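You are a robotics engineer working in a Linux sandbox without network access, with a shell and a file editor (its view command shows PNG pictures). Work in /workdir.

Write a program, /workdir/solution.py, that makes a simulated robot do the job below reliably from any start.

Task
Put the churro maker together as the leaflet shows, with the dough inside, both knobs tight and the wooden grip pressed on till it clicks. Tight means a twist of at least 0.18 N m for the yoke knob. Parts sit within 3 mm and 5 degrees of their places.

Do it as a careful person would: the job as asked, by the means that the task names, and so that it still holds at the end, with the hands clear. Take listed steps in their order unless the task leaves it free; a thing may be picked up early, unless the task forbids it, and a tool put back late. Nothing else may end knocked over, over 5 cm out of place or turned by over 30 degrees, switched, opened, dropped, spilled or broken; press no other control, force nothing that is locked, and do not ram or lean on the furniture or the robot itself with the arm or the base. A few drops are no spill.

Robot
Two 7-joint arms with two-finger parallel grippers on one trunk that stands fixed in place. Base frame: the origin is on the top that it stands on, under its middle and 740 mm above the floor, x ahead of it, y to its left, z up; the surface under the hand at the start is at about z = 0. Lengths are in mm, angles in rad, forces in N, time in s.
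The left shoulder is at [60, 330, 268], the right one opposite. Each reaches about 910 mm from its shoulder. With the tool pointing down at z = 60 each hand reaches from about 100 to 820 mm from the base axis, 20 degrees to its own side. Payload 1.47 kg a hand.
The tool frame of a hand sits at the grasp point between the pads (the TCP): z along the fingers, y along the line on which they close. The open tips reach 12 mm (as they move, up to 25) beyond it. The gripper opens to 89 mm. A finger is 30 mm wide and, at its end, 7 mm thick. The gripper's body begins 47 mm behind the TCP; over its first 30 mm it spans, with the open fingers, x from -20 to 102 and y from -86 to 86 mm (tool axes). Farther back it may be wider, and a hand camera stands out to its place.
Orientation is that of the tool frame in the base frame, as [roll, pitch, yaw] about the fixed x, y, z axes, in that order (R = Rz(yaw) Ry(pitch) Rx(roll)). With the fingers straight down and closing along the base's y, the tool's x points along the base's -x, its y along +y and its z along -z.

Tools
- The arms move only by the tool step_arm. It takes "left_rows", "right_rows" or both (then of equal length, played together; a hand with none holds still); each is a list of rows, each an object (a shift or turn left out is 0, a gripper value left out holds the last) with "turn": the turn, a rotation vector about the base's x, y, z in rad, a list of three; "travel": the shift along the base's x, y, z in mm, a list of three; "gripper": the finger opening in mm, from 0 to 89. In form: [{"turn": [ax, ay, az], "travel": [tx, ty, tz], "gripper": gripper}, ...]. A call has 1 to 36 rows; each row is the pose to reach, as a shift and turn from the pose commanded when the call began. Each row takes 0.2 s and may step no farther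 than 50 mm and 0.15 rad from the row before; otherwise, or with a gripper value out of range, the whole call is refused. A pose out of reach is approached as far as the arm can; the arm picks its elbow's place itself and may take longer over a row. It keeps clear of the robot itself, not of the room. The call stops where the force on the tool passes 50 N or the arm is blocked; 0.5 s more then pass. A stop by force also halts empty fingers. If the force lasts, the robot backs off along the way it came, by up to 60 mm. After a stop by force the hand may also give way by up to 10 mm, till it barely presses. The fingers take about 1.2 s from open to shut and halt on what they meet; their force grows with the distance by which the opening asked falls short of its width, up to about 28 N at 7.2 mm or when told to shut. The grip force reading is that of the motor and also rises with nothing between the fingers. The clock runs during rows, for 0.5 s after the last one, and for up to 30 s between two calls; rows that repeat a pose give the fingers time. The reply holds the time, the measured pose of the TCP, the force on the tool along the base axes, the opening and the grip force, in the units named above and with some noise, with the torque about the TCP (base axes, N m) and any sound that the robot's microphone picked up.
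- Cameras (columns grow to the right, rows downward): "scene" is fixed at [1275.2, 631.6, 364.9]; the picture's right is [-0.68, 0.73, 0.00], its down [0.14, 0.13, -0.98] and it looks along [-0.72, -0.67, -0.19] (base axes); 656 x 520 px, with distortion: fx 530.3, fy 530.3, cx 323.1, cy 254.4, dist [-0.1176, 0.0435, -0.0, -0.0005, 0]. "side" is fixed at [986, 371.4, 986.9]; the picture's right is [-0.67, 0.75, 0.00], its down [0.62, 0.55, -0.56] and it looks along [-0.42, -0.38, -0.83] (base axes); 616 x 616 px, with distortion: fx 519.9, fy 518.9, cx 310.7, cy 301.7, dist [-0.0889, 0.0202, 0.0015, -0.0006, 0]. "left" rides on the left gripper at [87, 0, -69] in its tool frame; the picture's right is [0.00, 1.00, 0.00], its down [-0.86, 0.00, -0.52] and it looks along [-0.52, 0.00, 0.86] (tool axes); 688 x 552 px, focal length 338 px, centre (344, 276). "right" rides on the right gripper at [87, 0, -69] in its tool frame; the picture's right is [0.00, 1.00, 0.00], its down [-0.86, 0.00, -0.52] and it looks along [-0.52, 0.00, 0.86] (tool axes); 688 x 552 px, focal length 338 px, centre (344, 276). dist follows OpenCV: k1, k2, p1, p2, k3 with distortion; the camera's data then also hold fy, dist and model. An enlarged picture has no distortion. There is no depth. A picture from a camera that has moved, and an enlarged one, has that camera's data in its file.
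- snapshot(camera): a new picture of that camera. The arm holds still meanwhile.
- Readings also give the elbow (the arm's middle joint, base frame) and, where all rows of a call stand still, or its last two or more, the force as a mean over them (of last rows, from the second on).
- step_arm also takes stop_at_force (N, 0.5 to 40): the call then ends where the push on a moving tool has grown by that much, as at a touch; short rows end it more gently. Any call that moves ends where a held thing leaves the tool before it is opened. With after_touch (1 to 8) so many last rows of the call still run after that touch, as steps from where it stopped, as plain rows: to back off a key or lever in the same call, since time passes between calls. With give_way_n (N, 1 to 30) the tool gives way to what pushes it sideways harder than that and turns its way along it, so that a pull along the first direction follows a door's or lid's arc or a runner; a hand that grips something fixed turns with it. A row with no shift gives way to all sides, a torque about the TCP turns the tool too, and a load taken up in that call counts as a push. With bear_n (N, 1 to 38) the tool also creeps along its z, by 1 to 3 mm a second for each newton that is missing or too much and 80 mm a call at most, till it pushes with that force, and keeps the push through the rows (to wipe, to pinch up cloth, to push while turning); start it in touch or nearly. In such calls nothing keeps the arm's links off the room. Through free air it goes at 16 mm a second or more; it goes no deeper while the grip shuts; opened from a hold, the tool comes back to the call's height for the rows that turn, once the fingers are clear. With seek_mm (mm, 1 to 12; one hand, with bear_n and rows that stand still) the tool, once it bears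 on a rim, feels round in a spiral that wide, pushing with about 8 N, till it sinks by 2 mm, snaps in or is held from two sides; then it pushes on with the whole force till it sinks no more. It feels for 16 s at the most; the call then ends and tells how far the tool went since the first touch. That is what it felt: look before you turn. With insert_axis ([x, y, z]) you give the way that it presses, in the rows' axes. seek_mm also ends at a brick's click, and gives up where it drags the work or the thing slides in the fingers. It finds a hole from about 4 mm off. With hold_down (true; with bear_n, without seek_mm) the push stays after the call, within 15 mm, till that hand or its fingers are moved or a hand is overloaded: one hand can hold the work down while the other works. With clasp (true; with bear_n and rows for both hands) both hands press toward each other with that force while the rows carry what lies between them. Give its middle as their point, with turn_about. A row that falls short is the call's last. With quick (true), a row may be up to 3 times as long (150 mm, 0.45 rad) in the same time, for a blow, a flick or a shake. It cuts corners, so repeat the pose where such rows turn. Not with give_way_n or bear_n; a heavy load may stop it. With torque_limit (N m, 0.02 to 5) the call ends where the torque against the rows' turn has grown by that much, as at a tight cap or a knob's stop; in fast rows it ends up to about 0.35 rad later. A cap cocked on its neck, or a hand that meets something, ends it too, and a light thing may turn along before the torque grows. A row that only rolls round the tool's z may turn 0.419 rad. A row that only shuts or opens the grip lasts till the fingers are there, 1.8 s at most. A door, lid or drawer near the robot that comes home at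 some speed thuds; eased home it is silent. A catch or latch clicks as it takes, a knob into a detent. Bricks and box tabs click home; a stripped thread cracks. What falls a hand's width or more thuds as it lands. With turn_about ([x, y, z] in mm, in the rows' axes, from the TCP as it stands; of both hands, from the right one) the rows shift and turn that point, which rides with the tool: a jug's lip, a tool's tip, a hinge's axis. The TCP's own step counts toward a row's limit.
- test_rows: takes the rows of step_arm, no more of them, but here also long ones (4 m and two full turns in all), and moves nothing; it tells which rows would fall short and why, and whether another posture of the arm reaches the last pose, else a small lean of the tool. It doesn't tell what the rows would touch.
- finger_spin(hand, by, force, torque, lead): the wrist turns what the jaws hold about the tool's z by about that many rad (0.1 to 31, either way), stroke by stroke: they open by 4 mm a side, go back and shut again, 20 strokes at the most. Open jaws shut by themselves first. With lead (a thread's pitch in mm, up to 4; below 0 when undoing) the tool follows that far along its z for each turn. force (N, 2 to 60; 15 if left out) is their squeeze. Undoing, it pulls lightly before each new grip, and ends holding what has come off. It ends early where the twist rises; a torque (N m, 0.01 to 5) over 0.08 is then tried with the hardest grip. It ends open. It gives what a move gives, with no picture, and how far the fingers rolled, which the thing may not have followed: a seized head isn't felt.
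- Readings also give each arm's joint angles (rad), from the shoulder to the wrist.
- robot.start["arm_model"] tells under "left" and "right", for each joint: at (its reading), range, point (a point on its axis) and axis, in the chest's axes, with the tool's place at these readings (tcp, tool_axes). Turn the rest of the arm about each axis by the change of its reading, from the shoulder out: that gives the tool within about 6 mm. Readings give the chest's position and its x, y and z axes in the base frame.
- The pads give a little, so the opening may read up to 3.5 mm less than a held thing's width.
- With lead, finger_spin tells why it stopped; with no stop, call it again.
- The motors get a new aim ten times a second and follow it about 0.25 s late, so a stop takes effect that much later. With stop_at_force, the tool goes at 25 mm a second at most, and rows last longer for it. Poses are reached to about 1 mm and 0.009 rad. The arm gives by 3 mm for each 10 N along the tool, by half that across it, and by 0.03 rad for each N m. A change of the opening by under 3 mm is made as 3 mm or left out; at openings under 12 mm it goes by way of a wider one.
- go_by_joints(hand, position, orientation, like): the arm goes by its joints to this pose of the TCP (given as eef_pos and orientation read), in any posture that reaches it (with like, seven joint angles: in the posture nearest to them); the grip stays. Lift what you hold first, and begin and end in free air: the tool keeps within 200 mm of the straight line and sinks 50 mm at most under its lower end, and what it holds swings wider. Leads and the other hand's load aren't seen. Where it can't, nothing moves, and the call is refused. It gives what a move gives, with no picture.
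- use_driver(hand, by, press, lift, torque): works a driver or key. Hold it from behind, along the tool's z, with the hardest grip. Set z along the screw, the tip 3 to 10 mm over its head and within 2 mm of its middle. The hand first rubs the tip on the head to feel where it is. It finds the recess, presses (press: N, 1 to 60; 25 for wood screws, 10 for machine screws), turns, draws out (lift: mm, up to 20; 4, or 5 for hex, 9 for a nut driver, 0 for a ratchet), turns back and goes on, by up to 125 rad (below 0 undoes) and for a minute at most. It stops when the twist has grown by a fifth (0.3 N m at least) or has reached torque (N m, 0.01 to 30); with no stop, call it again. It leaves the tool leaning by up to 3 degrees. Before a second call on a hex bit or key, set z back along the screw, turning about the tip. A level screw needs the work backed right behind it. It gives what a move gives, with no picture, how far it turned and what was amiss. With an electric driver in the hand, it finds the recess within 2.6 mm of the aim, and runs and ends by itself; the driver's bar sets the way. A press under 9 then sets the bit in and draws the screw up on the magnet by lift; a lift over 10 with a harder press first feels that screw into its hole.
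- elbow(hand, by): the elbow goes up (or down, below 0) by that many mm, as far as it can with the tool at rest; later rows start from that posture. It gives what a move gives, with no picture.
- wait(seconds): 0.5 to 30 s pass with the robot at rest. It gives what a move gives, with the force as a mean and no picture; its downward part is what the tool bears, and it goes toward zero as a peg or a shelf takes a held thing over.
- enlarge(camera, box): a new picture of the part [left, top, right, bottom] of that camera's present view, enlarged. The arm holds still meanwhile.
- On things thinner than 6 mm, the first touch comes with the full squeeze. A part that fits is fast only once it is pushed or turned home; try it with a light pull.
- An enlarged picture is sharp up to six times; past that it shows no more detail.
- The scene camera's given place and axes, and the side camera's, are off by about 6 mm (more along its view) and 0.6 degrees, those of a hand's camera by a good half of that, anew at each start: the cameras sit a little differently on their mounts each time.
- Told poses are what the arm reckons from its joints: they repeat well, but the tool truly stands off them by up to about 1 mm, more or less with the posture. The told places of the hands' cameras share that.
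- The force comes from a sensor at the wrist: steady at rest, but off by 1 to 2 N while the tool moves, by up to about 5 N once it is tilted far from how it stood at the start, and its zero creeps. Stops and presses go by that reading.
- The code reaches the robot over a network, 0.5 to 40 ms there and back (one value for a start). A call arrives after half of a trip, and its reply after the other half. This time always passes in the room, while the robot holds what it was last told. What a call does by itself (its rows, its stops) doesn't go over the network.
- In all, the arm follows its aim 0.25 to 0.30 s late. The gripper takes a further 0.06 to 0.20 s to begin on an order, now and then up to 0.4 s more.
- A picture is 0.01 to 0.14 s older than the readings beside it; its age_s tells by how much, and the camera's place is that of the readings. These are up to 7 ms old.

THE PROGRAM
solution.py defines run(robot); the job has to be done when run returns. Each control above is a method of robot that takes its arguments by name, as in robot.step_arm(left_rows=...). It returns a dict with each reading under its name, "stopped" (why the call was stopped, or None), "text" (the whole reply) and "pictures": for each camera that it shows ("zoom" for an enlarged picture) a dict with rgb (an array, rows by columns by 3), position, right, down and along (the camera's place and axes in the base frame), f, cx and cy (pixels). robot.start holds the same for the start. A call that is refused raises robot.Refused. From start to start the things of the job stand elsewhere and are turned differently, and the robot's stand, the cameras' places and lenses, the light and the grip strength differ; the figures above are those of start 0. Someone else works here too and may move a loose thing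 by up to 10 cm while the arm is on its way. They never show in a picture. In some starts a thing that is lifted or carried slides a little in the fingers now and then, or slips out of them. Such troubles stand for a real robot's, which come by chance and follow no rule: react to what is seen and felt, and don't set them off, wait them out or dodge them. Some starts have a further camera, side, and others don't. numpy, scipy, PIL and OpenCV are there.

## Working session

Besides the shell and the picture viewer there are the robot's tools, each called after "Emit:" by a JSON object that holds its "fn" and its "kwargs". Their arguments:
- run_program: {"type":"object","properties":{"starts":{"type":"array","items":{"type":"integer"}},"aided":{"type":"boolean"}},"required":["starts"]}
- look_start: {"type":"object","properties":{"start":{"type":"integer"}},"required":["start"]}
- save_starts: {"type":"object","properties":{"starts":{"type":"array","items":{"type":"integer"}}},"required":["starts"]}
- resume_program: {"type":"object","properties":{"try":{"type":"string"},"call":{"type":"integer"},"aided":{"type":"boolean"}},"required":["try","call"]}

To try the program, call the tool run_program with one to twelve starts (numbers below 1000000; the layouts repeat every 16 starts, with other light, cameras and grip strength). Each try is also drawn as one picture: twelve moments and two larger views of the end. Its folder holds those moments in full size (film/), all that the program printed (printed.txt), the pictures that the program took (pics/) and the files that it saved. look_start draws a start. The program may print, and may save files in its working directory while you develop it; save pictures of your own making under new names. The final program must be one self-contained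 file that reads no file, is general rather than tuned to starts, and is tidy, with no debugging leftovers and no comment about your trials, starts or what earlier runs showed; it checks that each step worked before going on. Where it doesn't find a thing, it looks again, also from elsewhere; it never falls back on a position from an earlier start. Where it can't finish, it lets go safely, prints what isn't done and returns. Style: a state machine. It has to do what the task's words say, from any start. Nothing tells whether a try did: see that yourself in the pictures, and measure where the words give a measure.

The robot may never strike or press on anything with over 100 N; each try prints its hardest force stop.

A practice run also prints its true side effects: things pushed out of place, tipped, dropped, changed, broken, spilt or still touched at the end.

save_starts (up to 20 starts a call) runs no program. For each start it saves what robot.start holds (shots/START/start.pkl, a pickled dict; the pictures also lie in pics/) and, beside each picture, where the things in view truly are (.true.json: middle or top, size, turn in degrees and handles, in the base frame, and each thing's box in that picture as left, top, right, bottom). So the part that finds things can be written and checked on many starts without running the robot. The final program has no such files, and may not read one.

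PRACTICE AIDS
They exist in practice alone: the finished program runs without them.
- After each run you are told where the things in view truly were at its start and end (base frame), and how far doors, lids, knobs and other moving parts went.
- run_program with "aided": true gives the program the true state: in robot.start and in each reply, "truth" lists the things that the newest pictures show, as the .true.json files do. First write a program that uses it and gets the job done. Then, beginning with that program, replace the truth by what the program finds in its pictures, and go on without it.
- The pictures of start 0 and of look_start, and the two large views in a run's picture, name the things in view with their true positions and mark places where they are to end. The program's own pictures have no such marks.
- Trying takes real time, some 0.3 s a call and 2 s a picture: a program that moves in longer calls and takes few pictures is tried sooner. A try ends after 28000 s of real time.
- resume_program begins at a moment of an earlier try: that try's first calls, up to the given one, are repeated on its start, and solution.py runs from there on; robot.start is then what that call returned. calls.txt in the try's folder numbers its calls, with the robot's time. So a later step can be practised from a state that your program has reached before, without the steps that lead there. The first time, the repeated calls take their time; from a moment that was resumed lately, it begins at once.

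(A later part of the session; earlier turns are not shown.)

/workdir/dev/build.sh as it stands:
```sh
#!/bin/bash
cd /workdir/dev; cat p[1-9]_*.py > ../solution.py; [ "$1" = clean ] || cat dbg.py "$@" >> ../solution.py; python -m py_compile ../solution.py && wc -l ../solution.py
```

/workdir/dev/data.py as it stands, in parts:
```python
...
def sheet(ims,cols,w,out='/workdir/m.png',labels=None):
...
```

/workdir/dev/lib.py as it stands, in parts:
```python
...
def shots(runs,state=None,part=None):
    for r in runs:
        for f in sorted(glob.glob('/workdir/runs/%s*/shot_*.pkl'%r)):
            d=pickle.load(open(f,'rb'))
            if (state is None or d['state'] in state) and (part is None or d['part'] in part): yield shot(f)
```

```bash
cd /workdir/dev; cat p7_cell.py; cat dbg.py inj.py
```

```text
# ---------------------------------------------------------------- moving about and looking

# Rounds of tool poses (x, y, yaw, lean) from which the right hand's camera overlooks the table.
OVERVIEWS = [[pose([x, y, 320], tool_axes(yaw, [0, -lean, 0])) for x, y, yaw, lean in spots] for spots in (
    ((330, -40, 0, 0.1), (540, -40, 0, 0.15), (690, -40, 0, 0.5)),
    ((640, -60, 1.9, 0.3), (420, -130, 1.7, 0), (240, -130, 1.5, 0)),
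    ((260, 60, -0.7, 0), (420, 40, -1.4, 0), (620, -20, -1.4, 0.3)))]
# Loose things may have been moved, so the hands travel above the tallest of them everywhere.
LOOSE_LAYER = Shape([box("grey", (-200, 1100), (-700, 700), (0, 100))]), pose()
ROD_HOLD = 175.0    # the height in the frame at which the plunger's rod has room for the fingers
# How a part may have moved in the fingers, in the tool's axes: only along them, or every way that the pads allow.
ALONG_FINGERS = np.array([1e-3, 0.5, 4, 1e-5, 1e-5, 0.01])
BETWEEN_PADS = np.array([4, 0.5, 4, 1e-5, 0.1, 0.01])


class Workcell:
    """The two arms, of which one works at a time, and what they know of the scene."""

    def __init__(self, robot, parts):
        self.arms = {hand: Arm(robot, hand) for hand in SIDES}
        self.arm = self.arms["left"]
        self.scene = Scene(parts)

    @contextmanager
    def other_hand(self):
        """Lets the other arm work for a while, with this one staying as it is."""
        self.arm = self.arms[OTHER[self.arm.hand]]
        try:
            self.arm.rest(0.5)
            yield self.arm
        finally:
            self.arm = self.arms[OTHER[self.arm.hand]]

    def way_to(self, goal):
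        arm = self.arm
        points = gripper_shape(round(arm.opening)).skin
        if arm.load:
            points = np.vstack([points, apply(arm.hold, arm.load.kind.shape.skin)])
        return route(arm.hand, arm.aim, goal, points, self.scene.things() + [LOOSE_LAYER])

    def can_reach(self, *goals):
        return self.arm.can_follow(self.way_to(goals[0]) + list(goals[1:]))

    def travel(self, goal, opening=None):
        self.arm.follow(self.way_to(goal), 30.0 if self.arm.load else 45.0, opening)

    def park(self):
        """Takes the hand out of the way; from high up, by the joints if the usual way is barred."""
        arm, outward = self.arm, -SIDES[self.arm.hand] * 0.85
        goal = pose(SHOULDERS[arm.hand] + turn(UP * outward) @ [270, 0, 62], tool_axes(outward))
        try:
            self.travel(goal)
        except Setback:
            arm.play(paced([arm.aim, pose([*arm.aim[:2, 3], 340], arm.aim[:3, :3])], 15.0))
            if arm.tool[2, 3] < 250:
                raise
            arm.go_by_joints(goal)

    def use(self, hand):
        """Changes over to a hand; the first time, it gets to know its camera."""
        if hand != self.arm.hand:
            self.park()
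            self.arm = self.arms[hand]
            self.arm.rest(0.5)
        if self.arm.frame is None and self.scene.frame is not None:
            self.calibrate()

    def calibrate(self):
        frame, arm, views = self.scene.frame, self.arm, []
        roll = wrist_roll(arm.hand, arm.aim)
        for yaw in np.copysign(2.0, roll) * np.array([1, 0, -1]):
            self.travel(pose(frame[:3, 3] + 258 * UP, tool_axes(bearing(arm.hand, frame) + yaw)), 89)
            views.append(arm.close_up(apply(frame, [[0, 0, 73]]), 125))
        if arm.lens.wood is None:
            views[1].learn_wood()
        found, share = calibrate(views, frame)
        if share < 0.4:
            raise Setback("the frame does not show as it should")
        arm.frame = found

    def overview(self, tools):
        self.use("right")
        views = []
        for tool in tools:
            self.travel(tool, 89)
            views.append(self.arm.snapshot())
        return views

    def survey(self):
        """Finds the frame, what else stands fixed, and the parts that show from above."""
        scene, views = self.scene, []
        for tools in OVERVIEWS:
            views += self.overview(tools)
            views[1].learn_wood()
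            scene.frame = find_frame(views)
            if scene.frame is not None:
                break
        else:
            raise Setback("the frame is not to be seen")
        self.calibrate()
        scene.frame = self.arm.frame
        scene.board = find_board(views, scene.frame)
        leaflet = find_leaflet(views)
        scene.fixtures = [*ROBOT, (FRAME, scene.frame)] + ([] if leaflet is None else [(LEAFLET, leaflet)])
        rings = search(RING, None, (0,), views, scene.ground, scene.fixtures, TABLE[scene.ground(TABLE) > 0])
        scene.fixtures += [(RING, at) for score, at in rings[:1] if score > FOUND]
        for part in sorted(scene.parts, key=lambda part: (part.kind.colour is None, -part.kind.shape.radius)):
            self.find(part, views, TABLE, part.kind.tilts if part.kind.colour else (0,))
            if part.kind is YOKE_KIND and part.at is not None and part.at[2, 3] > scene.ground(part.middle) + 6:
                scene.fixtures.append((SUPPORTS, part.at))
        scene.is_surveyed = True

    def find(self, part, views, tiles, tilts=None):
        """Looks for a part over the tiles; tells whether it is there."""
        kind, scene = part.kind, self.scene
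        lifts = (0,) if kind.is_round else (0, -SUPPORTS.corners[:, 2].min())
        part.at = None
        found = search(kind.shape, kind.colour, tilts or kind.tilts, views, scene.ground, scene.things(), tiles, lifts)
        if part.seat is not None and np.linalg.norm((tiles - part.seat[:3, 3])[:, :2], axis=1).min() < TILE:
            score, at = search_seat(kind.shape, part.seat, kind.lead, views, scene.things())
            found = sorted(found + [(score, at)] * int(score > SEEN_ON_SEAT), key=lambda item: -item[0])
        for score, at in found:
            middle = apply(at, kind.shape.middle)
            if score > FOUND and all(np.linalg.norm(middle - place) > 15 for place in part.ruled_out):
                part.at, part.last_seen = at, middle
                return True
        return False

    def look_at(self, point, part=None, elsewhere=False):
        """Takes the camera to where it sees the point; if asked, well away from where it is now."""
        def sight(tool):
            return unit(point - apply(tool, CAMERA_PLACE))

        tools = (tool for tool in viewpoints(self.arm.hand, point, self.arm.aim, self.scene, part)
                 if not elsewhere or sight(tool) @ sight(self.arm.aim) < np.cos(0.5))
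        tool = next(filter(self.can_reach, islice(tools, 12)), None)
        if tool is not None:
            self.travel(tool, 89)
        return tool is not None

    def hunt(self, part):
        """Looks for a part about the place where it was last, then over the whole table from three sides."""
        if part.last_seen is not None:
            spot, views = part.last_seen * [1, 1, 0] + 90 * UP, []
            for again in (False, True):
                if self.look_at(spot, elsewhere=again):
                    views.append(self.arm.snapshot())
            if self.find(part, views, tiles_near(spot, 180)):
                return
        for tools in OVERVIEWS:
            if self.find(part, self.overview(tools), TABLE):
                return
        part.ruled_out.clear()
        raise Setback(f"the {part.kind.name} is not to be seen")

    def pinpoint(self, part):
        """Looks closely at a part from two sides; tells whether it lies where it was thought to."""
        middle, corners, views = part.middle, apply(part.at, part.kind.shape.corners), []
        for again in (False, True):
            if self.look_at(middle, part, again):
                views += [self.arm.snapshot(), self.arm.close_up(corners, 15)]
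        if not self.find(part, views, middle[None]):
            part.ruled_out.append(middle)
            self.find(part, views[-2:], tiles_near(middle, 150))
            return False
        self.check_neighbours(part, views[::2])
        return True

    def check_neighbours(self, part, views):
        """Brings the places of the loose parts about this one up to date."""
        for other in self.scene.parts:
            if other is part or other.done:
                continue
            if other.at is not None:
                hiders = self.scene.things(without=other)
                seeing = [view for view in views if in_sight(view, other.middle[None], [view.fingers, *hiders])[0]]
                if (np.linalg.norm(other.middle - part.middle) > 220 or not seeing
                        or agreement(*other.thing, seeing, hiders) > 0.25):
                    continue
            known = other.at
            if not self.find(other, views, tiles_near(part.middle if known is None else other.middle, 130)):
                other.at = known

    def rod_holds(self, hand):
        """The ways for a hand to hold the plunger's rod, between the yoke and the grip's place."""
        things = self.scene.fixtures + [part.thing for part in self.scene.parts if part.done and part.kind is KNOB_KIND]
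        return rod_holds(hand, self.scene.frame @ pose(ROD_HOLD * UP), things)

    def best_hand(self, part):
        """The hand that takes a part most easily, with a liking for the one at work."""
        def cost(hand):
            grasp = next(grasps(hand, part, self.scene), None)
            span = np.linalg.norm(part.middle - SHOULDERS[hand])
            helping = next(self.rod_holds(OTHER[hand]), [300])[0] if part.kind is GRIP_KIND else 0
            return (grasp.cost if grasp else 1000 + span / 10) + helping + part.doubts[hand] + 15 * (hand != self.arm.hand)
        return min(SIDES, key=cost)

    def measure_hold(self, view):
        """Finds how the load sits in the fingers; tells whether it shows there."""
        kind = self.arm.load.kind
        shape = squeezed(DOUGH, view.opening / kind.width) if kind is DOUGH_KIND else kind.shape
        found = []
        for sag in (0, 4, 8, 12, 16, 20, -4, -8):
            for freedom, doubt in ((ALONG_FINGERS, 0.0), (BETWEEN_PADS, 0.07)):
                at, _ = fit(shape, shifted(view.tool @ self.arm.hold, -sag * UP), [view], freedom,
                            (4, 3, 2, 1.2, 0.8, 0.5), axes=view.tool[:3, :3])
                found.append((agreement(shape, at, [view]) - doubt, at))
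            score, at = max(found, key=lambda item: item[0])
            if score > 0.65:
                break
        if score > 0.35:
            self.arm.hold = inverse(view.tool) @ at
        return score > 0.35


# ---- dev logging (not part of the final program)
import time as _time
np.set_printoptions(precision=2, suppress=True, linewidth=200)
_T = {"truth": [], "t": 0.0, "job": None}
_NAMES = {"nozzle": "star nozzle", "barrel": "dough barrel", "dough": "roll of dough", "plunger": "plunger", "yoke": "yoke bar", "knob": "yoke knob", "grip": "plunger grip"}
_SHAPES = {id(k.shape): k.name for k in (NOZZLE_KIND, BARREL_KIND, DOUGH_KIND, PLUNGER_KIND, YOKE_KIND, KNOB_KIND, GRIP_KIND)}
_SHAPES[id(FRAME)] = "frame"
def _fmt(p):
    return "%s tilt %.1f yaw %.0f" % (p[:3, 3].round(1), np.degrees(min(tilt_of(p), np.pi - tilt_of(p))), np.degrees(heading(p[:, 0])))
def _truth(name, near):
    T = [t for t in _T["truth"] if t["name"] == _NAMES.get(name)]
    if not T: return ""
    t = min(T, key=lambda t: np.linalg.norm(np.array(t["centre"]) - near))
    return " | true err %s tilt %s" % ((near - t["centre"]).round(1), t["tilt"])
_DROPS = {"chance": 0.0, "had": set(), "only": None, "share": None}
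def _inject(f, k):
    job = _T["job"]; arm = job.arm; rows = k.get(arm.hand + "_rows", [])
    if _DROPS["chance"] and arm.load and _T["state"] == "carry" and len(rows) > 8 and id(arm.load) not in _DROPS["had"]:
        _DROPS["had"].add(id(arm.load)); rnd = _DROPS["rnd"]
        if rnd.random() < _DROPS["chance"] and (not _DROPS["only"] or arm.load.kind.name in _DROPS["only"]):
            i = int(len(rows) * (_DROPS["share"] or rnd.uniform(0.15, 0.8))); rows = rows[:i + 2]
            rows[i:] = [dict(r, gripper=min(89, arm.load.kind.width + 25)) for r in rows[i:]]
            r = dict(f(**{arm.hand + "_rows": rows})); r["stopped"] = "INJECTED drop"; print("    INJECTED drop at", r[arm.hand + "_eef_pos"])
            return r
    return f(**k)
class _Robot:
    def __init__(s, r): s._r = r; s.start = r.start; s.Refused = r.Refused; s.n = 0
    def __getattr__(s, name):
        f = getattr(s._r, name)
        def call(**k):
            r = _inject(f, k) if name == "step_arm" else f(**k); s.n += 1
            if r.get("truth"): _T["truth"] = r["truth"]
            _T["t"] = r.get("time", _T["t"])
            notes = [l[:110] for l in r["text"].split("\n") if l.startswith(("heard", "stopped", "fingers rolled"))]
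            if name == "test_rows" and "short" in r["text"]: print("    test:", r["text"][:160])
            if notes or "stop_at_force" in k or "bear_n" in k or _T.get("loud"):
                h = _T["job"].arm.hand
                if h + "_eef_pos" in r: print("    #%d %s p %s F %s T %s w %s sq %s %s" % (s.n, name, r[h + "_eef_pos"], r[h + "_ft_force"], r[h + "_torque"], r[h + "_width"], r[h + "_finger_force"], notes))
            return r
        return call
_FIX = dict(FRAME=FRAME, LEAFLET=LEAFLET, RING=RING, SUPPORTS=SUPPORTS)
def _dump(job, name):
    sc = job.scene; ix = lambda p: None if p is None else job.parts.index(p)
    _pickle.dump(dict(state=name, hand=job.arm.hand, part=ix(job.part), seat=job.part.seat, board=sc.board, frame=sc.frame, rest=job.taken and job.taken.hold.rest,
        fixtures=[(n, at) for s, at in sc.fixtures for n in _FIX if _FIX[n] is s], parts=[(p.at, p.last_seen, p.done) for p in job.parts],
        arms={h: (a.lens.offset, a.lens.wood, a.frame, ix(a.load), a.hold) for h, a in job.cell.arms.items()}), open("state_%04d.pkl" % job.robot.n, "wb"))
def _restore(job, d):
    sc = job.scene; px = lambda i: None if i is None else job.parts[i]
    job.cell.arm = job.cell.arms[d["hand"]]; job.part = px(d["part"] or 0); job.part.seat = d["seat"]; sc.is_surveyed = True; sc.board, sc.frame = d["board"], d["frame"]
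    job.taken = Grasp(0, None, Hold(0, None, d["rest"]), 0, 0)
    sc.fixtures = [*ROBOT] + [(_FIX[n], at) for n, at in d["fixtures"]]
    for p, v in zip(job.parts, d["parts"]): p.at, p.last_seen, p.done = v; p.fast = p.done
    for h, v in d["arms"].items():
        a = job.cell.arms[h]; a.lens.offset, a.lens.wood, a.frame, i, a.hold = v; a.load = px(i)
    job.survey = lambda: State[d["state"].upper()]
_RESUME = None
def _wrap_state(name):
    f = getattr(Job, name)
    def g(self):
        print("[%6.1f #%d cpu %.0f] %s %s %s" % (_T["t"], self.robot.n, _time.process_time(), name.upper(), self.part.kind.name if self.part else "", self.arm.hand), flush=True)
        _T["state"] = name; _T["loud"] = name in ("press",)
        _dump(self, name)
        r = f(self)
        if name == "survey":
            print("    frame", _fmt(self.scene.frame), [(p.kind.name, None if p.at is None else p.middle.round().tolist()) for p in self.parts])
        if name == "locate": print("    at", _fmt(self.part.at), _truth(self.part.kind.name, self.part.middle))
        if name == "grasp": print("    cost %.0f hold %s w %.1f sq %.1f F %s" % (self.taken.cost, _fmt(self.arm.hold), self.arm.opening, self.arm.squeeze, self.arm.force))
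        return r
    setattr(Job, name, g)
for _s in State:
    if _s is not State.END: _wrap_state(_s.name.lower())
_agreement, _search = agreement, search
def search(shape, *a, **k):
    _T["quiet"] = True
    r = _search(shape, *a, **k)
    _T["quiet"] = False
    print("    search", _SHAPES.get(id(shape)), [(round(float(s), 2), apply(at, shape.middle).round().tolist(), round(np.degrees(tilt_of(at)))) for s, at in r[:3]])
    return r
_N = [0]
import pickle as _pickle
def _save(v, file, **more):
    job = _T["job"]
    _pickle.dump(dict(png=cv2.imencode(".png", v.rgb)[1], f=v.focal, centre=v.centre, told=v.told, tool=v.tool, opening=v.opening, offset=v.lens.offset, wood=v.lens.wood,
        state=_T["state"], part=job.part and job.part.kind.name, hold=job.arm.hold, seat=job.part.seat, frame=job.arm.frame, board=job.scene.board, hand=job.arm.hand, truth=_T["truth"], call=job.robot.n,
        parts=[(p.kind.name, p.at, p.done) for p in job.parts], **more), open(file + ".pkl", "wb"))
_view = Arm.view
def _kept(self, picture):
    v = _view(self, picture); _save(v, "shot_%04d" % _T["job"].robot.n); return v
Arm.view = _kept
def agreement(shape, at, views, others=()):
    s = _agreement(shape, at, views, others)
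    if not _T.get("quiet") and len(views) == 1 and not views[0].is_wide:
        v = views[0]; im = v.rgb.copy(); _N[0] += 1
        for u in v.project(outline(v, shape, at, shape.radius / 20, [v.fingers, *others])[0]): cv2.circle(im, (int(u[0] * 16), int(u[1] * 16)), 18, (0, 255, 0), -1, cv2.LINE_AA, 4)
        name = _SHAPES.get(id(shape), "dough"); cv2.imwrite("fit_%03d_%s.jpg" % (_N[0], name), im[:, :, ::-1])
        print("    fit_%03d %s %.2f %s | in tool %s%s" % (_N[0], name, s, _fmt(at), _fmt(inverse(v.tool) @ at), _truth(name, apply(at, shape.middle))))
    return s
def run(robot):
    job = _T["job"] = Job(_Robot(robot))
    _DROPS["rnd"] = np.random.default_rng(int(robot.start["pictures"]["right"]["rgb"].sum()))
    if _RESUME:
        import base64
        _restore(job, _pickle.loads(base64.b64decode(_RESUME[1]))); job.robot.n = _RESUME[0]
    job.run()
_DROPS["chance"] = 0.35
```

```bash
cd /workdir/dev; cat p8_job.py; cat lib.py resume.py log.sh ed.py
```

```text
# ---------------------------------------------------------------- the job

TOUCH = 7.0             # the push that counts as meeting something
DOUGH_SQUEEZE = 5.5     # how far the fingers press into the dough: about half the force that would dent it
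KNOB_TORQUE = 0.3       # N m
HARDEST_PRESS = 48.0
MOST_ATTEMPTS = 16      # for each part

MATES = {BARREL_KIND: NOZZLE_KIND, DOUGH_KIND: BARREL_KIND, PLUNGER_KIND: BARREL_KIND, GRIP_KIND: PLUNGER_KIND}
# How far beyond its seat the hand aims with a part (8 for the others), and how far short it may stop (3).
OVERSHOOT = {DOUGH_KIND: 0.0, PLUNGER_KIND: 2.0, GRIP_KIND: 2.0}
SLACK = {KNOB_KIND: 2.5, GRIP_KIND: 5.0}


class State(Enum):
    SURVEY = auto()
    NEXT_PART = auto()
    LOCATE = auto()
    GRASP = auto()
    LIFT = auto()
    SET_DOWN = auto()
    CARRY = auto()
    INSERT = auto()
    TIGHTEN = auto()
    HOLD_ROD = auto()
    PRESS = auto()
    RELEASE = auto()
    VERIFY = auto()
    RECOVER = auto()
    GIVE_UP = auto()
    FINISH = auto()
    END = auto()


class Job:
    """The state machine. Each state is the method of its name, which gives the next state."""

    def __init__(self, robot):
        self.robot = robot
        self.parts = [Part(NOZZLE_KIND), Part(BARREL_KIND), Part(DOUGH_KIND), Part(PLUNGER_KIND), Part(YOKE_KIND),
                      Part(KNOB_KIND, STUDS[0]), Part(KNOB_KIND, STUDS[1]), Part(GRIP_KIND)]
        self.cell = Workcell(robot, self.parts)
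        self.scene = self.cell.scene
        self.part = self.parts[0]
        self.taken = None       # the grasp by which the part is held
        self.rod_hold = None    # the other hand's pose, from when it sets out for the plunger's rod

    @property
    def arm(self):
        return self.cell.arm

    def run(self):
        state = State.SURVEY
        while state is not State.END:
            try:
                state = getattr(self, state.name.lower())()
            except (Setback, self.robot.Refused) as trouble:
                print(f"{state.name}: {trouble}")
                self.part.attempts += 1
                if state is State.GIVE_UP:
                    state = State.FINISH
                elif state is State.FINISH:
                    state = State.END
                else:
                    state = State.RECOVER if self.part.attempts < MOST_ATTEMPTS else State.GIVE_UP
        missing = [part.kind.name for part in self.parts if not part.done]
        print("Not done: " + ", ".join(missing) if missing else "The churro maker is put together.")

    def survey(self):
        self.cell.survey()
        return State.NEXT_PART

    def next_part(self):
        waiting = [part for part in self.parts if not part.done]
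        if not waiting:
            return State.FINISH
        self.part = waiting[0]
        self.part.seat = self.part.seat_in(self.scene.frame)
        return State.LOCATE if self.part.attempts < MOST_ATTEMPTS else State.GIVE_UP

    def locate(self):
        cell, part = self.cell, self.part
        part.attempts += 1
        for _ in range(6):
            if part.at is None:
                cell.hunt(part)
            cell.use(cell.best_hand(part))
            part.seat = part.seat_in(self.arm.frame)
            if not cell.pinpoint(part):
                continue
            part.done = part.is_home
            if part.done:
                return State.NEXT_PART
            if cell.best_hand(part) == self.arm.hand:
                return State.GRASP
        raise Setback(f"the {part.kind.name} is not where it seemed to be")

    def grasp(self):
        cell, arm, part, kind = self.cell, self.arm, self.part, self.part.kind
        options = islice(grasps(arm.hand, part, self.scene), 12)
        grasp = next((grasp for grasp in options if cell.can_reach(grasp.before, grasp.tool)), None)
        if grasp is None:
            part.doubts[arm.hand] += 150
            raise Setback(f"there is no way to take the {kind.name}")
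        cell.travel(grasp.before, grasp.opening)
        view, others = arm.close_up(apply(part.at, kind.shape.corners), 12), self.scene.things(without=part)
        at, _ = fit(kind.shape, part.at, [view], LEVEL, (3, 2, 1.2, 0.8), others)
        if agreement(kind.shape, at, [view], others) < 0.3:
            part.at = None
            raise Setback(f"the {kind.name} is no longer where it was")
        tool = shifted(grasp.tool, apply(at, kind.shape.middle) - part.middle)
        part.at = at
        arm.follow([tool @ pose((10 - grasp.run_up) * UP)], 10.0)
        if arm.feel([tool], 4.0, TOUCH) and not arm.is_at(tool, 2.0):
            raise Setback(f"the fingers met something on their way to the {kind.name}")
        if kind is DOUGH_KIND:
            arm.set_fingers(kind.width)
        arm.set_fingers(kind.width - DOUGH_SQUEEZE if kind is DOUGH_KIND else 0)
        if not self.is_gripping():
            raise Setback(f"the fingers did not close on the {kind.name}")
        arm.load, arm.hold, self.taken = part, gripped(kind, inverse(arm.tool) @ at), grasp
        return State.LIFT

    def is_gripping(self):
        arm, kind = self.arm, self.part.kind
        return -6 < arm.opening - kind.width < 2.5 and arm.squeeze > (1.0 if kind is DOUGH_KIND else 8.0)

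    def check_grip(self):
        if not self.is_gripping():
            raise Setback(f"the {self.part.kind.name} has slipped out")

    def lift(self):
        """Lifts the part, or takes it off its seat; a knob or a grip that holds on there is left on."""
        arm, part, kind, start = self.arm, self.part, self.part.kind, self.arm.aim
        on_seat, part.at, part.ruled_out = part.is_on_seat, None, []
        if not on_seat:
            arm.follow([shifted(start, 30 * UP)], 10.0)
        elif arm.feel([shifted(start, (kind.lead + 18) * UP)], 2.0, TOUCH) and self.is_gripping():
            arm.follow([start], 5.0)
            part.fast = kind is GRIP_KIND
            return State.TIGHTEN if kind is KNOB_KIND else State.RELEASE
        self.check_grip()
        part.fast = False
        return State.CARRY if self.taken.hold.rest is None else State.SET_DOWN

    def set_down(self):
        """Puts the part on a free spot of the board, from where it can be taken in a better way."""
        cell, arm, part, kind = self.cell, self.arm, self.part, self.part.kind
        cell.measure_hold(arm.close_up(arm.load_corners, 10))
        tools = stagings(arm.hand, part, arm.hold, self.taken.hold.rest or 0.0, arm.aim[:3, 3], self.scene)
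        tool = next((tool for tool in islice(tools, 12) if cell.can_reach(shifted(tool, 30 * UP), tool)), None)
        if tool is None:
            raise Setback(f"there is no room to set the {kind.name} down")
        cell.travel(shifted(tool, 30 * UP))
        self.check_grip()
        goal = tool @ arm.hold
        doubt = 0.5 if cell.measure_hold(arm.close_up(arm.load_corners, 10)) else 15.0
        tool = placed_like(goal, arm.hold, tool, kind.is_round)
        arm.follow([shifted(tool, (10 + doubt) * UP)], 10.0)
        arm.feel([shifted(tool, -doubt * UP)], 1.5, 4.0)
        self.let_go()
        return State.NEXT_PART

    def let_go(self):
        arm, part = self.arm, self.part
        part.at = arm.tool @ arm.hold
        part.last_seen = part.middle
        arm.set_fingers(min(89, part.kind.width + RELEASE))
        arm.load = None
        arm.back_off(run_up(part.kind, arm.hold))

    def carry(self):
        cell, arm, part, kind = self.cell, self.arm, self.part, self.part.kind
        things = self.scene.things()
        if kind is GRIP_KIND:
            things += [(gripper_shape(ROD_OPENING), tool) for _, tool in islice(cell.rod_holds(OTHER[arm.hand]), 1)]
        goal, rise = shifted(part.seat, self.short_of_seat() * UP), kind.lead + 18 - self.short_of_seat()
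        tools = placings(arm.hand, goal, arm.hold, kind, things, rise)
        tool = next((tool for tool in islice(tools, 12) if cell.can_reach(shifted(tool, rise * UP), tool)), None)
        if tool is None:
            part.doubts[arm.hand] += 150
            raise Setback(f"there is no way to put the {kind.name} in")
        cell.travel(shifted(tool, rise * UP))
        self.check_grip()
        return State.INSERT

    def short_of_seat(self):
        """How far above its seat the part in hand is to be let go or worked on."""
        kind = self.part.kind
        if kind is DOUGH_KIND:
            return kind.lead + 2 - (self.arm.hold[2, 3] - finger_reach(kind.width - DOUGH_SQUEEZE))
        return THREAD_LENGTH if kind is KNOB_KIND else 0.0

    def sight_seat(self):
        """Measures the part and what it goes onto in one picture; gives the tool's pose that would seat it."""
        arm, part, kind = self.arm, self.part, self.part.kind
        mate = next((other for other in self.parts if other.kind is MATES.get(kind)), None)
        shape, at = (mate.kind.shape, mate.seat_in(arm.frame)) if mate else (FRAME, arm.frame)
        mouth = apply(part.seat, circle(25 if mate else 60, kind.lead, 8))
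        view = arm.close_up(np.vstack([arm.load_corners, mouth]), 10)
        if not self.cell.measure_hold(view):
            raise Setback(f"the {kind.name} does not show in the fingers")
        others = [(kind.shape, arm.tool @ arm.hold)]
        others += [other.thing for other in self.parts if other.done and other is not mate]
        found, _ = fit(shape, at, [view], SEATED, (3, 2, 1.2, 0.8, 0.5), others)
        if agreement(shape, found, [view], others) < 0.3:
            if mate:
                mate.done = False
            raise Setback(f"the place for the {kind.name} does not show")
        part.seat[:2, 3] = apply(found, [part.stud, 0, 0])[:2]
        return placed_like(part.seat, arm.hold, arm.aim, kind.is_round)

    def insert(self):
        arm, kind = self.arm, self.part.kind
        for _ in range(3):
            tool = self.sight_seat()
            above, short = shifted(tool, (kind.lead + 4) * UP), self.short_of_seat()
            arm.follow([above], 5.0)
            arm.follow([above], 5.0)
            arm.feel([shifted(tool, (short - OVERSHOOT.get(kind, 8.0)) * UP)], 2.0, TOUCH)
            self.check_grip()
            if arm.tool[2, 3] - tool[2, 3] - short < SLACK.get(kind, 3.0):
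                return {KNOB_KIND: State.TIGHTEN, GRIP_KIND: State.HOLD_ROD}.get(kind, State.RELEASE)
            arm.follow([shifted(tool, (kind.lead + 18) * UP)], 10.0)
        raise Setback(f"the {kind.name} does not go in")

    def tighten(self):
        arm, stopped = self.arm, None
        for _ in range(5):
            stopped = arm.read(self.robot.finger_spin(hand=arm.hand, by=31, lead=THREAD_PITCH, torque=KNOB_TORQUE))
            if stopped:
                break
        self.part.fast = "twist" in (stopped or "")
        if not self.part.fast:
            raise Setback(stopped or "the knob turns without getting tight")
        return State.RELEASE

    def hold_rod(self):
        """The other hand takes the plunger's rod, since the press on the grip would crush the dough under it."""
        cell, back = self.cell, pose(-ROD_RUN_UP * UP)
        tools = [tool for _, tool in cell.rod_holds(OTHER[self.arm.hand])]
        self.part.doubts[self.arm.hand] += 150
        with cell.other_hand() as helper:
            tool = next((tool for tool in tools if cell.can_reach(tool @ back, tool)), None)
            if tool is None:
                raise Setback("the other hand cannot get at the rod")
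            self.rod_hold = tool
            cell.travel(tool @ back, ROD_OPENING)
            helper.follow([tool @ pose(-45 * UP)], 15.0)
            helper.follow([tool @ pose(-40 * UP)], 5.0)
            if helper.feel([tool], 4.0, TOUCH):
                raise Setback("the fingers met something on their way to the rod")
            helper.set_fingers(0)
            if abs(helper.opening - PLUNGER_KIND.width) > 4:
                raise Setback("the fingers did not close on the rod")
        return State.PRESS

    def press(self):
        """The hands go toward each other by turns, in steps that match how far each gives, till the grip clicks."""
        arm, helper, start = self.arm, self.cell.arms[OTHER[self.arm.hand]], self.arm.aim
        for mover, step in 16 * [(helper, 1.5 * UP), (arm, -2.5 * UP)]:
            stopped = mover.play([shifted(mover.aim, step / 2), shifted(mover.aim, step)])
            self.part.fast = mover.heard("snap", "click")
            if stopped or self.part.fast or abs(mover.force[2]) > HARDEST_PRESS:
                break
        arm.play([shifted(arm.aim, max(start[2, 3] - arm.aim[2, 3], 0) / 2 * UP)])
        if not self.part.fast:
            arm.set_fingers(GRIP_KIND.width + RELEASE)
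            raise Setback("the grip does not click")
        return State.RELEASE

    def free_rod(self):
        if self.rod_hold is not None:
            with self.cell.other_hand() as helper:
                if helper.is_at(self.rod_hold, 60.0, 0.2):
                    helper.play(paced([helper.aim, shifted(helper.aim, (self.rod_hold - helper.aim)[2, 3] * UP)], 3.0))
                    helper.set_fingers(ROD_OPENING)
                    helper.back_off(ROD_RUN_UP)
                self.rod_hold = None
                self.cell.park()

    def release(self):
        self.let_go()
        self.free_rod()
        return State.VERIFY

    def verify(self):
        """A look from where the hand stands; if that leaves a doubt, the part is located anew."""
        part, shape = self.part, self.part.kind.shape
        view = self.arm.close_up(apply(part.seat, shape.corners), 12)
        score, at = search_seat(shape, part.seat, 0, [view], self.scene.things(without=part))
        part.at = at if score > SEEN_ON_SEAT else part.seat
        part.done = score > SEEN_ON_SEAT and part.is_home
        if not part.done:
            print(f"VERIFY: the {part.kind.name} is not seen in its place")
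        return State.NEXT_PART

    def recover(self):
        """Gets the hands clear, with the part if it is still held and comes away freely."""
        cell, arm, part = self.cell, self.arm, self.part
        self.free_rod()
        arm.rest(0.5)
        if arm.load and self.is_gripping():
            part.mishandlings += 1
            if part.mishandlings % 3 and not arm.feel([shifted(arm.aim, 30 * UP)], 3.0, TOUCH):
                return State.SET_DOWN
            self.lower_and_let_go()
        else:
            if arm.load:
                part.last_seen, arm.load = apply(arm.tool @ arm.hold, part.kind.shape.middle), None
            arm.set_fingers(min(89, max(arm.opening, part.kind.width) + RELEASE))
            arm.back_off(40)
        cell.park()
        return State.NEXT_PART if self.scene.is_surveyed else State.SURVEY

    def lower_and_let_go(self):
        """Lowers the part straight down till it meets something, and leaves it there."""
        arm = self.arm
        arm.feel([shifted(arm.aim, -(arm.load_corners[:, 2].min() + 3) * UP)], 3.0, 4.0)
        self.let_go()

    def give_up(self):
        self.free_rod()
        if self.arm.load and self.is_gripping():
            self.lower_and_let_go()
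        self.arm.load = None
        self.arm.set_fingers(min(89, max(self.arm.opening, self.part.kind.width) + RELEASE))
        self.arm.back_off(40)
        return State.FINISH

    def finish(self):
        self.cell.park()
        return State.END


def run(robot):
    Job(robot).run()
import os,glob
for f in sorted(glob.glob('/workdir/dev/p[1-9]_*.py')):
    exec(compile(open(f).read(),f,'exec'))
from data import load,ALL,sheet
def draw(view,items,others=(),im=None):
    im=view.rgb.copy() if im is None else im
    for shape,at in items:
        P,N=outline(view,shape,at,shape.radius/25,[view.fingers,*others])
        for u in view.project(P): cv2.circle(im,(int(u[0]*16),int(u[1]*16)),18,(0,255,0),-1,cv2.LINE_AA,4)
    return im
def views_of(d,lenses):
    return [(s['tag'],s['hand'],View(s['pic'],lenses[s['hand']],s['tool'],s['width'] or 89),s) for s in d['shots']]
def calibrated(n):
    d=load(n); L={'left':Lens(),'right':Lens()}; V=views_of(d,L); Fs={}
    F=np.array([t['centre'] for t in d['truth'] if 'frame' in t['name']][0])
    for h in L:
        vs=[v for t,hh,v,s in V if hh==h and t.startswith('cal')]; vs[1].learn_wood(); Fs[h],q=calibrate(vs,pose([F[0],F[1],12]))
    return d,V,Fs
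import pickle
KINDS={k.name:k for k in (NOZZLE_KIND, BARREL_KIND, DOUGH_KIND, PLUNGER_KIND, YOKE_KIND, KNOB_KIND, GRIP_KIND)}
def shot(f):
    d=pickle.load(open(f,'rb')); L=Lens(); L.offset,L.wood=d['offset'],d['wood']; A=d['told'][:3,:3]
    d['view']=View(dict(rgb=cv2.imdecode(d['png'],1),f=d['f'],cx=d['centre'][0]+.5,cy=d['centre'][1]+.5,right=A[:,0],down=A[:,1],along=A[:,2]),L,d['tool'],d['opening']); d['file']=f
    return d
def shots(runs,state=None,part=None):
    for r in runs:
        for f in sorted(glob.glob('/workdir/runs/%s*/shot_*.pkl'%r)):
            d=pickle.load(open(f,'rb'))
            if (state is None or d['state'] in state) and (part is None or d['part'] in part): yield shot(f)
# resume.py RUN CALL [extra.py]: builds solution.py so that it goes on from that moment
import sys,glob,os,base64,subprocess
from lib import *
run,call=sys.argv[1],int(sys.argv[2]); d=glob.glob('/workdir/runs/'+run+'*')[0]; f=d+'/state_%04d.pkl'%call
if os.path.exists(f): st=pickle.load(open(f,'rb'))
else:
    S=[s for s in map(lambda f:pickle.load(open(f,'rb')),sorted(glob.glob(d+'/shot_*.pkl')))]; nxt=[s for s in S if s['call']>call][0]
    V=[s['view'] for s in islice(shots([run],['survey']),3)]; [v.learn_wood() for v in V]; L=find_leaflet(V)
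    arms={h:(np.eye(4),None,None,None,None) for h in SIDES}
    for s in S:
        if s['call']<=call: arms[s['hand']]=(s['offset'],s['wood'],s['frame'],None,None); last=s
    st=dict(state='next_part',hand=last['hand'],part=None,seat=None,board=nxt['board'],frame=arms['right'][2],rest=None,fixtures=[('FRAME',arms['right'][2]),('LEAFLET',L)],
        parts=[(a,None if a is None else a[:3,3],dn) for n,a,dn in nxt['parts']],arms=arms)
open('res.py','w').write('_RESUME = (%d, %r)\n'%(call,base64.b64encode(pickle.dumps(st))))
print(st['state'],st['hand'],st['part']); subprocess.run(['./build.sh','res.py',*sys.argv[3:]])
#!/bin/bash
# log.sh RUN: states and troubles only
grep -v "^    \(fit_\|#\|at \|cost\|search\)" /workdir/runs/$1*/printed.txt | grep -v "NEXT_PART\|RELEASE\|VERIFY \|LIFT \|CARRY \|INSERT \|GRASP " | sed 's/ cpu [0-9]*//' | cut -c1-${2:-150}
def sub(f,*pairs):
    p='/workdir/dev/'+f; s=open(p).read()
    for a,b in zip(pairs[::2],pairs[1::2]):
        assert s.count(a)==1,(f,s.count(a),a)
        s=s.replace(a,b)
    open(p,'w').write(s)
def cut(f,a,b,new):
    p='/workdir/dev/'+f; s=open(p).read(); assert s.count(a)==1,(f,a,s.count(a)); i=s.index(a); j=s.index(b,i+1) if b else len(s)
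    open(p,'w').write(s[:i]+new+s[j:])
```

```bash
cd /workdir/dev; ./build.sh clean; ls ../runs; cat t_col.py t_find.py data.py; ls ../runs/020*62 | head -50
```

```text
1800 ../solution.py
002_start0
003_start0
004_start0
005_start0
006_start12
007_start12
008_start28
009_start28
010_start0
010_start1
010_start4
010_start5
011_start18
011_start19
011_start22
011_start23
011_start24
011_start25
011_start26
011_start27
011_start44
011_start45
011_start46
011_start47
012_start18
013_start18
014_start18
015_start28
016_start28
017_start21
017_start28
018_start49
018_start52
018_start53
018_start58
019_start52
020_start48
020_start49
020_start53
020_start62
021_start48
from lib import *
import pickle
SH={'star nozzle':NOZZLE,'dough barrel':BARREL,'roll of dough':DOUGH,'plunger':PLUNGER,'yoke bar':YOKE,'yoke knob':KNOB,'plunger grip':GRIP}
rng=np.random.default_rng(0); out=[]
for n in ALL:
    d,V,Fs=calibrated(n); F=Fs['right']
    items=[(k['name'],SH[k['name']],pose([*k['centre'][:2],k['foot_top_z'][0]]),k['tilt']) for k in d['truth'] if k['name'] in SH]+[('frame',FRAME,F,0),('ring',RING,shifted(F,[160,-15,0]),0)]
    for t,h,v,s in V:
        if not(t.startswith('survey') or t.startswith('look') or t.startswith('cal')): continue
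        lab=np.zeros(v.rgb.shape[:2],np.uint8); names=['none','table','wood']
        def poly(P,i):
            if (apply(inverse(v.camera),P)[:,2]<20).any(): return
            U=v.project(P); cv2.fillConvexPoly(lab,U[hull_of(U)].round().astype(np.int32),i)
        yy,xx=np.mgrid[:552,:688]; G=v.on_level(np.dstack([xx,yy]),12)-F[:3,3]
        lab[(abs(G[...,0])<420)&(G[...,1]>-165)&(G[...,1]<300)]=1
        lab[(abs(G[...,0])<415)&(abs(G[...,1]-30)<180)]=0
        lab[(abs(G[...,0])<395)&(abs(G[...,1]-30)<160)]=2
        bl=[(np.linalg.norm(apply(at,b.middle)-v.camera[:3,3]),nm,b,at,ti) for nm,S,at,ti in items+[('fingers',*v.fingers,0)] for b in S.blocks]
        for _,nm,b,at,ti in sorted(bl,key=lambda x:-x[0]):
            names.append(nm+':'+b.colour if ti<2 else 'none'); poly(apply(at,b.corners),len(names)-1)
        lab[~v.shows(np.dstack([xx,yy]))]=0
        k=np.ones((5,5),np.uint8); lab[cv2.erode(lab,k)!=cv2.dilate(lab,k)]=0
        if (lab==2).sum()<5000: continue
        w=np.median(v.log[lab==2],0)
        for i,nm in enumerate(names):
            px=v.log[lab==i]
            if nm!='none' and len(px)>20: out.append((n,h,t,nm,w,px[rng.integers(len(px),size=150)]))
pickle.dump(out,open('/tmp/col.pkl','wb'))
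from lib import *
import time,sys
np.set_printoptions(precision=2,suppress=True,linewidth=170)
K={'star nozzle':NOZZLE_KIND,'yoke bar':YOKE_KIND,'plunger grip':GRIP_KIND,'plunger':PLUNGER_KIND,'dough barrel':BARREL_KIND,'roll of dough':DOUGH_KIND,'yoke knob':KNOB_KIND}
ims=[]
for n in (list(map(int,sys.argv[1:])) or ALL):
    d,V,Fs=calibrated(n); F=Fs['right']; vs=[v for t,h,v,s in V if t.startswith('survey')]
    vs[1].learn_wood(); t0=time.time()
    B=shifted(F,[0,30,-12]); ground=lambda P: 12.0*(BOARD.distance(apply(inverse(B),P*[1,1,0]+UP*6))<0)
    Lf=find_leaflet(vs)
    others=[(FRAME,F)]+ROBOT+([(LEAFLET,Lf)] if Lf is not None else [])
    line='%2d leaf %s %.0f %.1fs'%(n,Lf[:2,3].round(),np.degrees(heading(Lf[:,0])),time.time()-t0)
    r=search(RING,None,(0,),vs,ground,others,TABLE[ground(TABLE)>0]); line+=' ring %.2f %s'%(r[0][0],(r[0][1][:3,3]-F[:3,3]).round()); others.append((RING,r[0][1]))
    for name,k in K.items():
        T=[t for t in d['truth'] if t['name']==name]; t0=time.time()
        r=search(k.shape,k.colour,(0,) if k.colour is None else k.tilts,vs,ground,others,lifts=(0,12) if k is YOKE_KIND else (0,))
        err=[min(np.linalg.norm(apply(at,k.shape.middle)-t['centre']) for t in T) for s,at in r]
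        good=[max([(s,e,np.degrees(tilt_of(at))-t['tilt']) for (s,at),e in zip(r,err) if np.linalg.norm(apply(at,k.shape.middle)-t['centre'])<15]+[(0,0,0)]) for t in T]
        line+=' | %s %s /%.2f %.0fs'%(k.name[:3],' '.join('%.2f(%.0f%s)'%(s,e,' T%.0f'%dt if abs(dt)>8 else '') for s,e,dt in good),max([s for (s,at),e in zip(r,err) if e>15]+[0]),time.time()-t0)
        if k is KNOB_KIND: line+=str([(round(s,2),apply(at,k.shape.middle).round().tolist(),round(np.degrees(tilt_of(at)))) for (s,at),e in zip(r,err) if e>15 and s>.45][:1])
        if r: others.append((k.shape,r[0][1]))
    print(line,flush=True)
    if len(ims)<6: ims+=[draw(v,others[:1]+others[4:]+[(BOARD,B)]) for v in vs]
sheet(ims,3,660)
import pickle,glob,cv2,numpy as np
def load(n):
    return pickle.load(open(glob.glob(f'/workdir/runs/01[01]_start{n}/data.pkl')[0],'rb'))
ALL=[0,1,4,5,18,19,22,23,24,25,26,27,44,45,46,47]
def sheet(ims,cols,w,out='/workdir/m.png',labels=None):
    L=[]
    for i,im in enumerate(ims):
        h=int(w*0.803); s=min(w/im.shape[1],h/im.shape[0]); im=cv2.resize(np.ascontiguousarray(im[:,:,::-1]),None,fx=s,fy=s,interpolation=cv2.INTER_AREA)
        c=np.zeros((h,w,3),np.uint8); c[:im.shape[0],:im.shape[1]]=im[:h,:w]
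        if labels: cv2.putText(c,str(labels[i]),(3,13),0,0.45,(0,255,255),1)
        L.append(c)
    while len(L)%cols: L.append(L[0]*0)
    cv2.imwrite(out,np.vstack([np.hstack(L[i:i+cols]) for i in range(0,len(L),cols)]))
calls.txt
film
film.png
fit_001_nozzle.jpg
fit_002_nozzle.jpg
fit_003_nozzle.jpg
fit_004_frame.jpg
fit_005_nozzle.jpg
fit_006_nozzle.jpg
fit_007_barrel.jpg
fit_008_barrel.jpg
fit_009_barrel.jpg
fit_010_barrel.jpg
fit_011_barrel.jpg
fit_012_barrel.jpg
fit_013_barrel.jpg
fit_014_barrel.jpg
fit_015_barrel.jpg
fit_016_barrel.jpg
fit_017_barrel.jpg
fit_018_barrel.jpg
fit_019_barrel.jpg
fit_020_barrel.jpg
fit_021_barrel.jpg
fit_022_barrel.jpg
fit_023_barrel.jpg
fit_024_barrel.jpg
fit_025_barrel.jpg
fit_026_barrel.jpg
fit_027_barrel.jpg
fit_028_barrel.jpg
fit_029_barrel.jpg
fit_030_barrel.jpg
pics
printed.txt
shot_0006.pkl
shot_0008.pkl
shot_0010.pkl
shot_0012.pkl
shot_0014.pkl
shot_0016.pkl
shot_0019.pkl
shot_0020.pkl
shot_0023.pkl
shot_0024.pkl
shot_0027.pkl
shot_0034.pkl
shot_0040.pkl
shot_0043.pkl
shot_0044.pkl
```

```bash
cd /workdir/dev; cat > x.py <<'E'
from lib import *
S=list(islice(shots(['020_start62'],['survey']),3))+list(islice(shots(['020_start49'],['survey']),3))
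sheet([s['view'].rgb for s in S],3,660)
E
OMP_NUM_THREADS=1 python x.py; grep -n "search barrel" ../runs/020_start62/printed.txt | head -30;  grep -n "search barrel" ../runs/020_start49/printed.txt | head
```

```text
10:    search barrel [(0.84, [764.0, -40.0, 54.0], 0), (0.38, [149.0, 390.0, 42.0], 0), (0.29, [766.0, -49.0, 54.0], 0)]
34:    search barrel [(0.86, [765.0, -40.0, 54.0], 0), (0.42, [764.0, -29.0, 59.0], 17), (0.41, [754.0, -40.0, 59.0], 17)]
71:    search barrel [(0.86, [488.0, 90.0, 54.0], 0), (0.44, [495.0, 81.0, 59.0], 17), (0.42, [484.0, 81.0, 59.0], 17)]
84:    search barrel [(0.57, [464.0, -245.0, 25.0], 90), (0.56, [464.0, -245.0, 25.0], 90), (0.54, [464.0, -245.0, 25.0], 90)]
85:    search barrel [(0.33, [441.0, -270.0, 25.0], 90), (0.33, [441.0, -270.0, 25.0], 90), (0.33, [460.0, -233.0, 25.0], 90)]
86:    search barrel [(0.59, [460.0, -98.0, 49.0], 90), (0.53, [461.0, -98.0, 49.0], 93), (0.51, [441.0, -269.0, 25.0], 90)]
89:    search barrel [(0.54, [438.0, -94.0, 42.0], 90), (0.54, [438.0, -94.0, 42.0], 90), (0.45, [436.0, -106.0, 49.0], 90)]
96:    search barrel [(0.32, [432.0, -98.0, 49.0], 90), (0.32, [430.0, -98.0, 48.0], 95), (0.28, [428.0, -96.0, 49.0], 79)]
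97:    search barrel [(0.55, [469.0, -247.0, 25.0], 90), (0.54, [469.0, -247.0, 25.0], 90), (0.52, [469.0, -246.0, 25.0], 88)]
98:    search barrel [(0.21, [530.0, -81.0, 71.0], 17), (0.2, [529.0, -82.0, 70.0], 17), (0.2, [582.0, -55.0, 37.0], 90)]
99:    search barrel [(0.58, [533.0, -247.0, 25.0], 90), (0.57, [554.0, -260.0, 47.0], 17), (0.55, [554.0, -259.0, 47.0], 18)]
100:    search barrel [(0.46, [531.0, -253.0, 25.0], 90), (0.45, [532.0, -253.0, 25.0], 90), (0.43, [530.0, -253.0, 25.0], 92)]
107:    search barrel [(0.32, [532.0, -252.0, 25.0], 90), (0.32, [532.0, -252.0, 25.0], 90), (0.32, [530.0, -253.0, 23.0], 86)]
108:    search barrel [(0.61, [464.0, -252.0, 25.0], 90), (0.61, [464.0, -252.0, 25.0], 90), (0.56, [464.0, -252.0, 26.0], 88)]
109:    search barrel [(0.39, [615.0, -272.0, 25.0], 90), (0.37, [594.0, -300.0, 47.0], 17), (0.37, [594.0, -300.0, 47.0], 17)]
110:    search barrel [(0.74, [722.0, -276.0, 25.0], 90), (0.74, [722.0, -276.0, 25.0], 90), (0.74, [615.0, -272.0, 25.0], 90)]
111:    search barrel [(0.5, [727.0, -295.0, 25.0], 90), (0.44, [730.0, -292.0, 25.0], 90), (0.43, [743.0, -295.0, 25.0], 90)]
130:    search barrel [(0.33, [747.0, -296.0, 47.0], 17), (0.33, [746.0, -296.0, 47.0], 17), (0.32, [746.0, -296.0, 48.0], 17)]
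131:    search barrel [(0.6, [590.0, -258.0, 25.0], 90), (0.54, [736.0, -214.0, 25.0], 90), (0.54, [736.0, -214.0, 25.0], 90)]
132:    search barrel [(0.41, [552.0, -263.0, 25.0], 90), (0.41, [552.0, -263.0, 25.0], 90), (0.39, [550.0, -263.0, 25.0], 88)]
133:    search barrel [(0.74, [533.0, -262.0, 25.0], 90), (0.74, [533.0, -262.0, 25.0], 90), (0.7, [533.0, -262.0, 25.0], 89)]
134:    search barrel [(0.28, [745.0, -214.0, 25.0], 90), (0.28, [748.0, -214.0, 25.0], 90), (0.27, [749.0, -214.0, 24.0], 89)]
135:    search barrel [(0.63, [590.0, -253.0, 25.0], 90), (0.6, [589.0, -253.0, 25.0], 90), (0.58, [589.0, -253.0, 25.0], 91)]
136:    search barrel [(0.4, [675.0, -255.0, 25.0], 90), (0.4, [675.0, -255.0, 25.0], 90), (0.37, [675.0, -255.0, 25.0], 90)]
137:    search barrel [(0.73, [540.0, -257.0, 42.0], 0), (0.64, [590.0, -259.0, 25.0], 90), (0.61, [589.0, -259.0, 26.0], 88)]
138:    search barrel [(0.55, [537.0, -257.0, 25.0], 90), (0.55, [537.0, -257.0, 25.0], 90), (0.54, [534.0, -257.0, 26.0], 91)]
139:    search barrel [(0.73, [607.0, -277.0, 25.0], 90), (0.72, [607.0, -277.0, 25.0], 90), (0.68, [606.0, -276.0, 25.0], 91)]
140:    search barrel [(0.31, [503.0, -97.0, 49.0], 90), (0.28, [504.0, -98.0, 49.0], 90), (0.28, [503.0, -98.0, 46.0], 90)]
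141:    search barrel [(0.63, [406.0, -74.0, 49.0], 90), (0.59, [404.0, -75.0, 50.0], 87), (0.54, [423.0, -92.0, 49.0], 90)]
146:    search barrel [(0.42, [408.0, -68.0, 53.0], 83), (0.4, [415.0, -86.0, 44.0], 93), (0.38, [413.0, -86.0, 49.0], 90)]
10:    search barrel [(0.82, [626.0, -344.0, 42.0], 0), (0.8, [695.0, -4.0, 54.0], 0), (0.4, [787.0, -242.0, 42.0], 0)]
34:    search barrel [(0.33, [646.0, -366.0, 25.0], 90), (0.33, [646.0, -366.0, 25.0], 90), (0.31, [646.0, -366.0, 25.0], 90)]
35:    search barrel [(0.61, [575.0, -332.0, 25.0], 90), (0.61, [575.0, -332.0, 25.0], 90), (0.58, [575.0, -332.0, 25.0], 87)]
36:    search barrel [(0.27, [578.0, -332.0, 25.0], 90), (0.27, [578.0, -332.0, 25.0], 90), (0.25, [578.0, -332.0, 25.0], 90)]
37:    search barrel [(0.59, [636.0, -449.0, 25.0], 90), (0.59, [636.0, -449.0, 25.0], 90), (0.55, [636.0, -449.0, 25.0], 90)]
38:    search barrel [(0.3, [660.0, -445.0, 25.0], 90), (0.29, [659.0, -445.0, 25.0], 90), (0.29, [660.0, -445.0, 25.0], 91)]
39:    search barrel [(0.51, [557.0, -441.0, 25.0], 90), (0.48, [645.0, -390.0, 25.0], 90), (0.48, [645.0, -390.0, 25.0], 90)]
40:    search barrel [(0.22, [562.0, -418.0, 32.0], 95), (0.22, [563.0, -418.0, 32.0], 84), (0.21, [560.0, -420.0, 25.0], 90)]
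41:    search barrel [(0.6, [553.0, -368.0, 25.0], 90), (0.6, [553.0, -368.0, 25.0], 90), (0.57, [552.0, -368.0, 28.0], 88)]
42:    search barrel [(0.27, [565.0, -372.0, 28.0], 83), (0.26, [565.0, -372.0, 28.0], 97), (0.24, [562.0, -372.0, 25.0], 90)]
```

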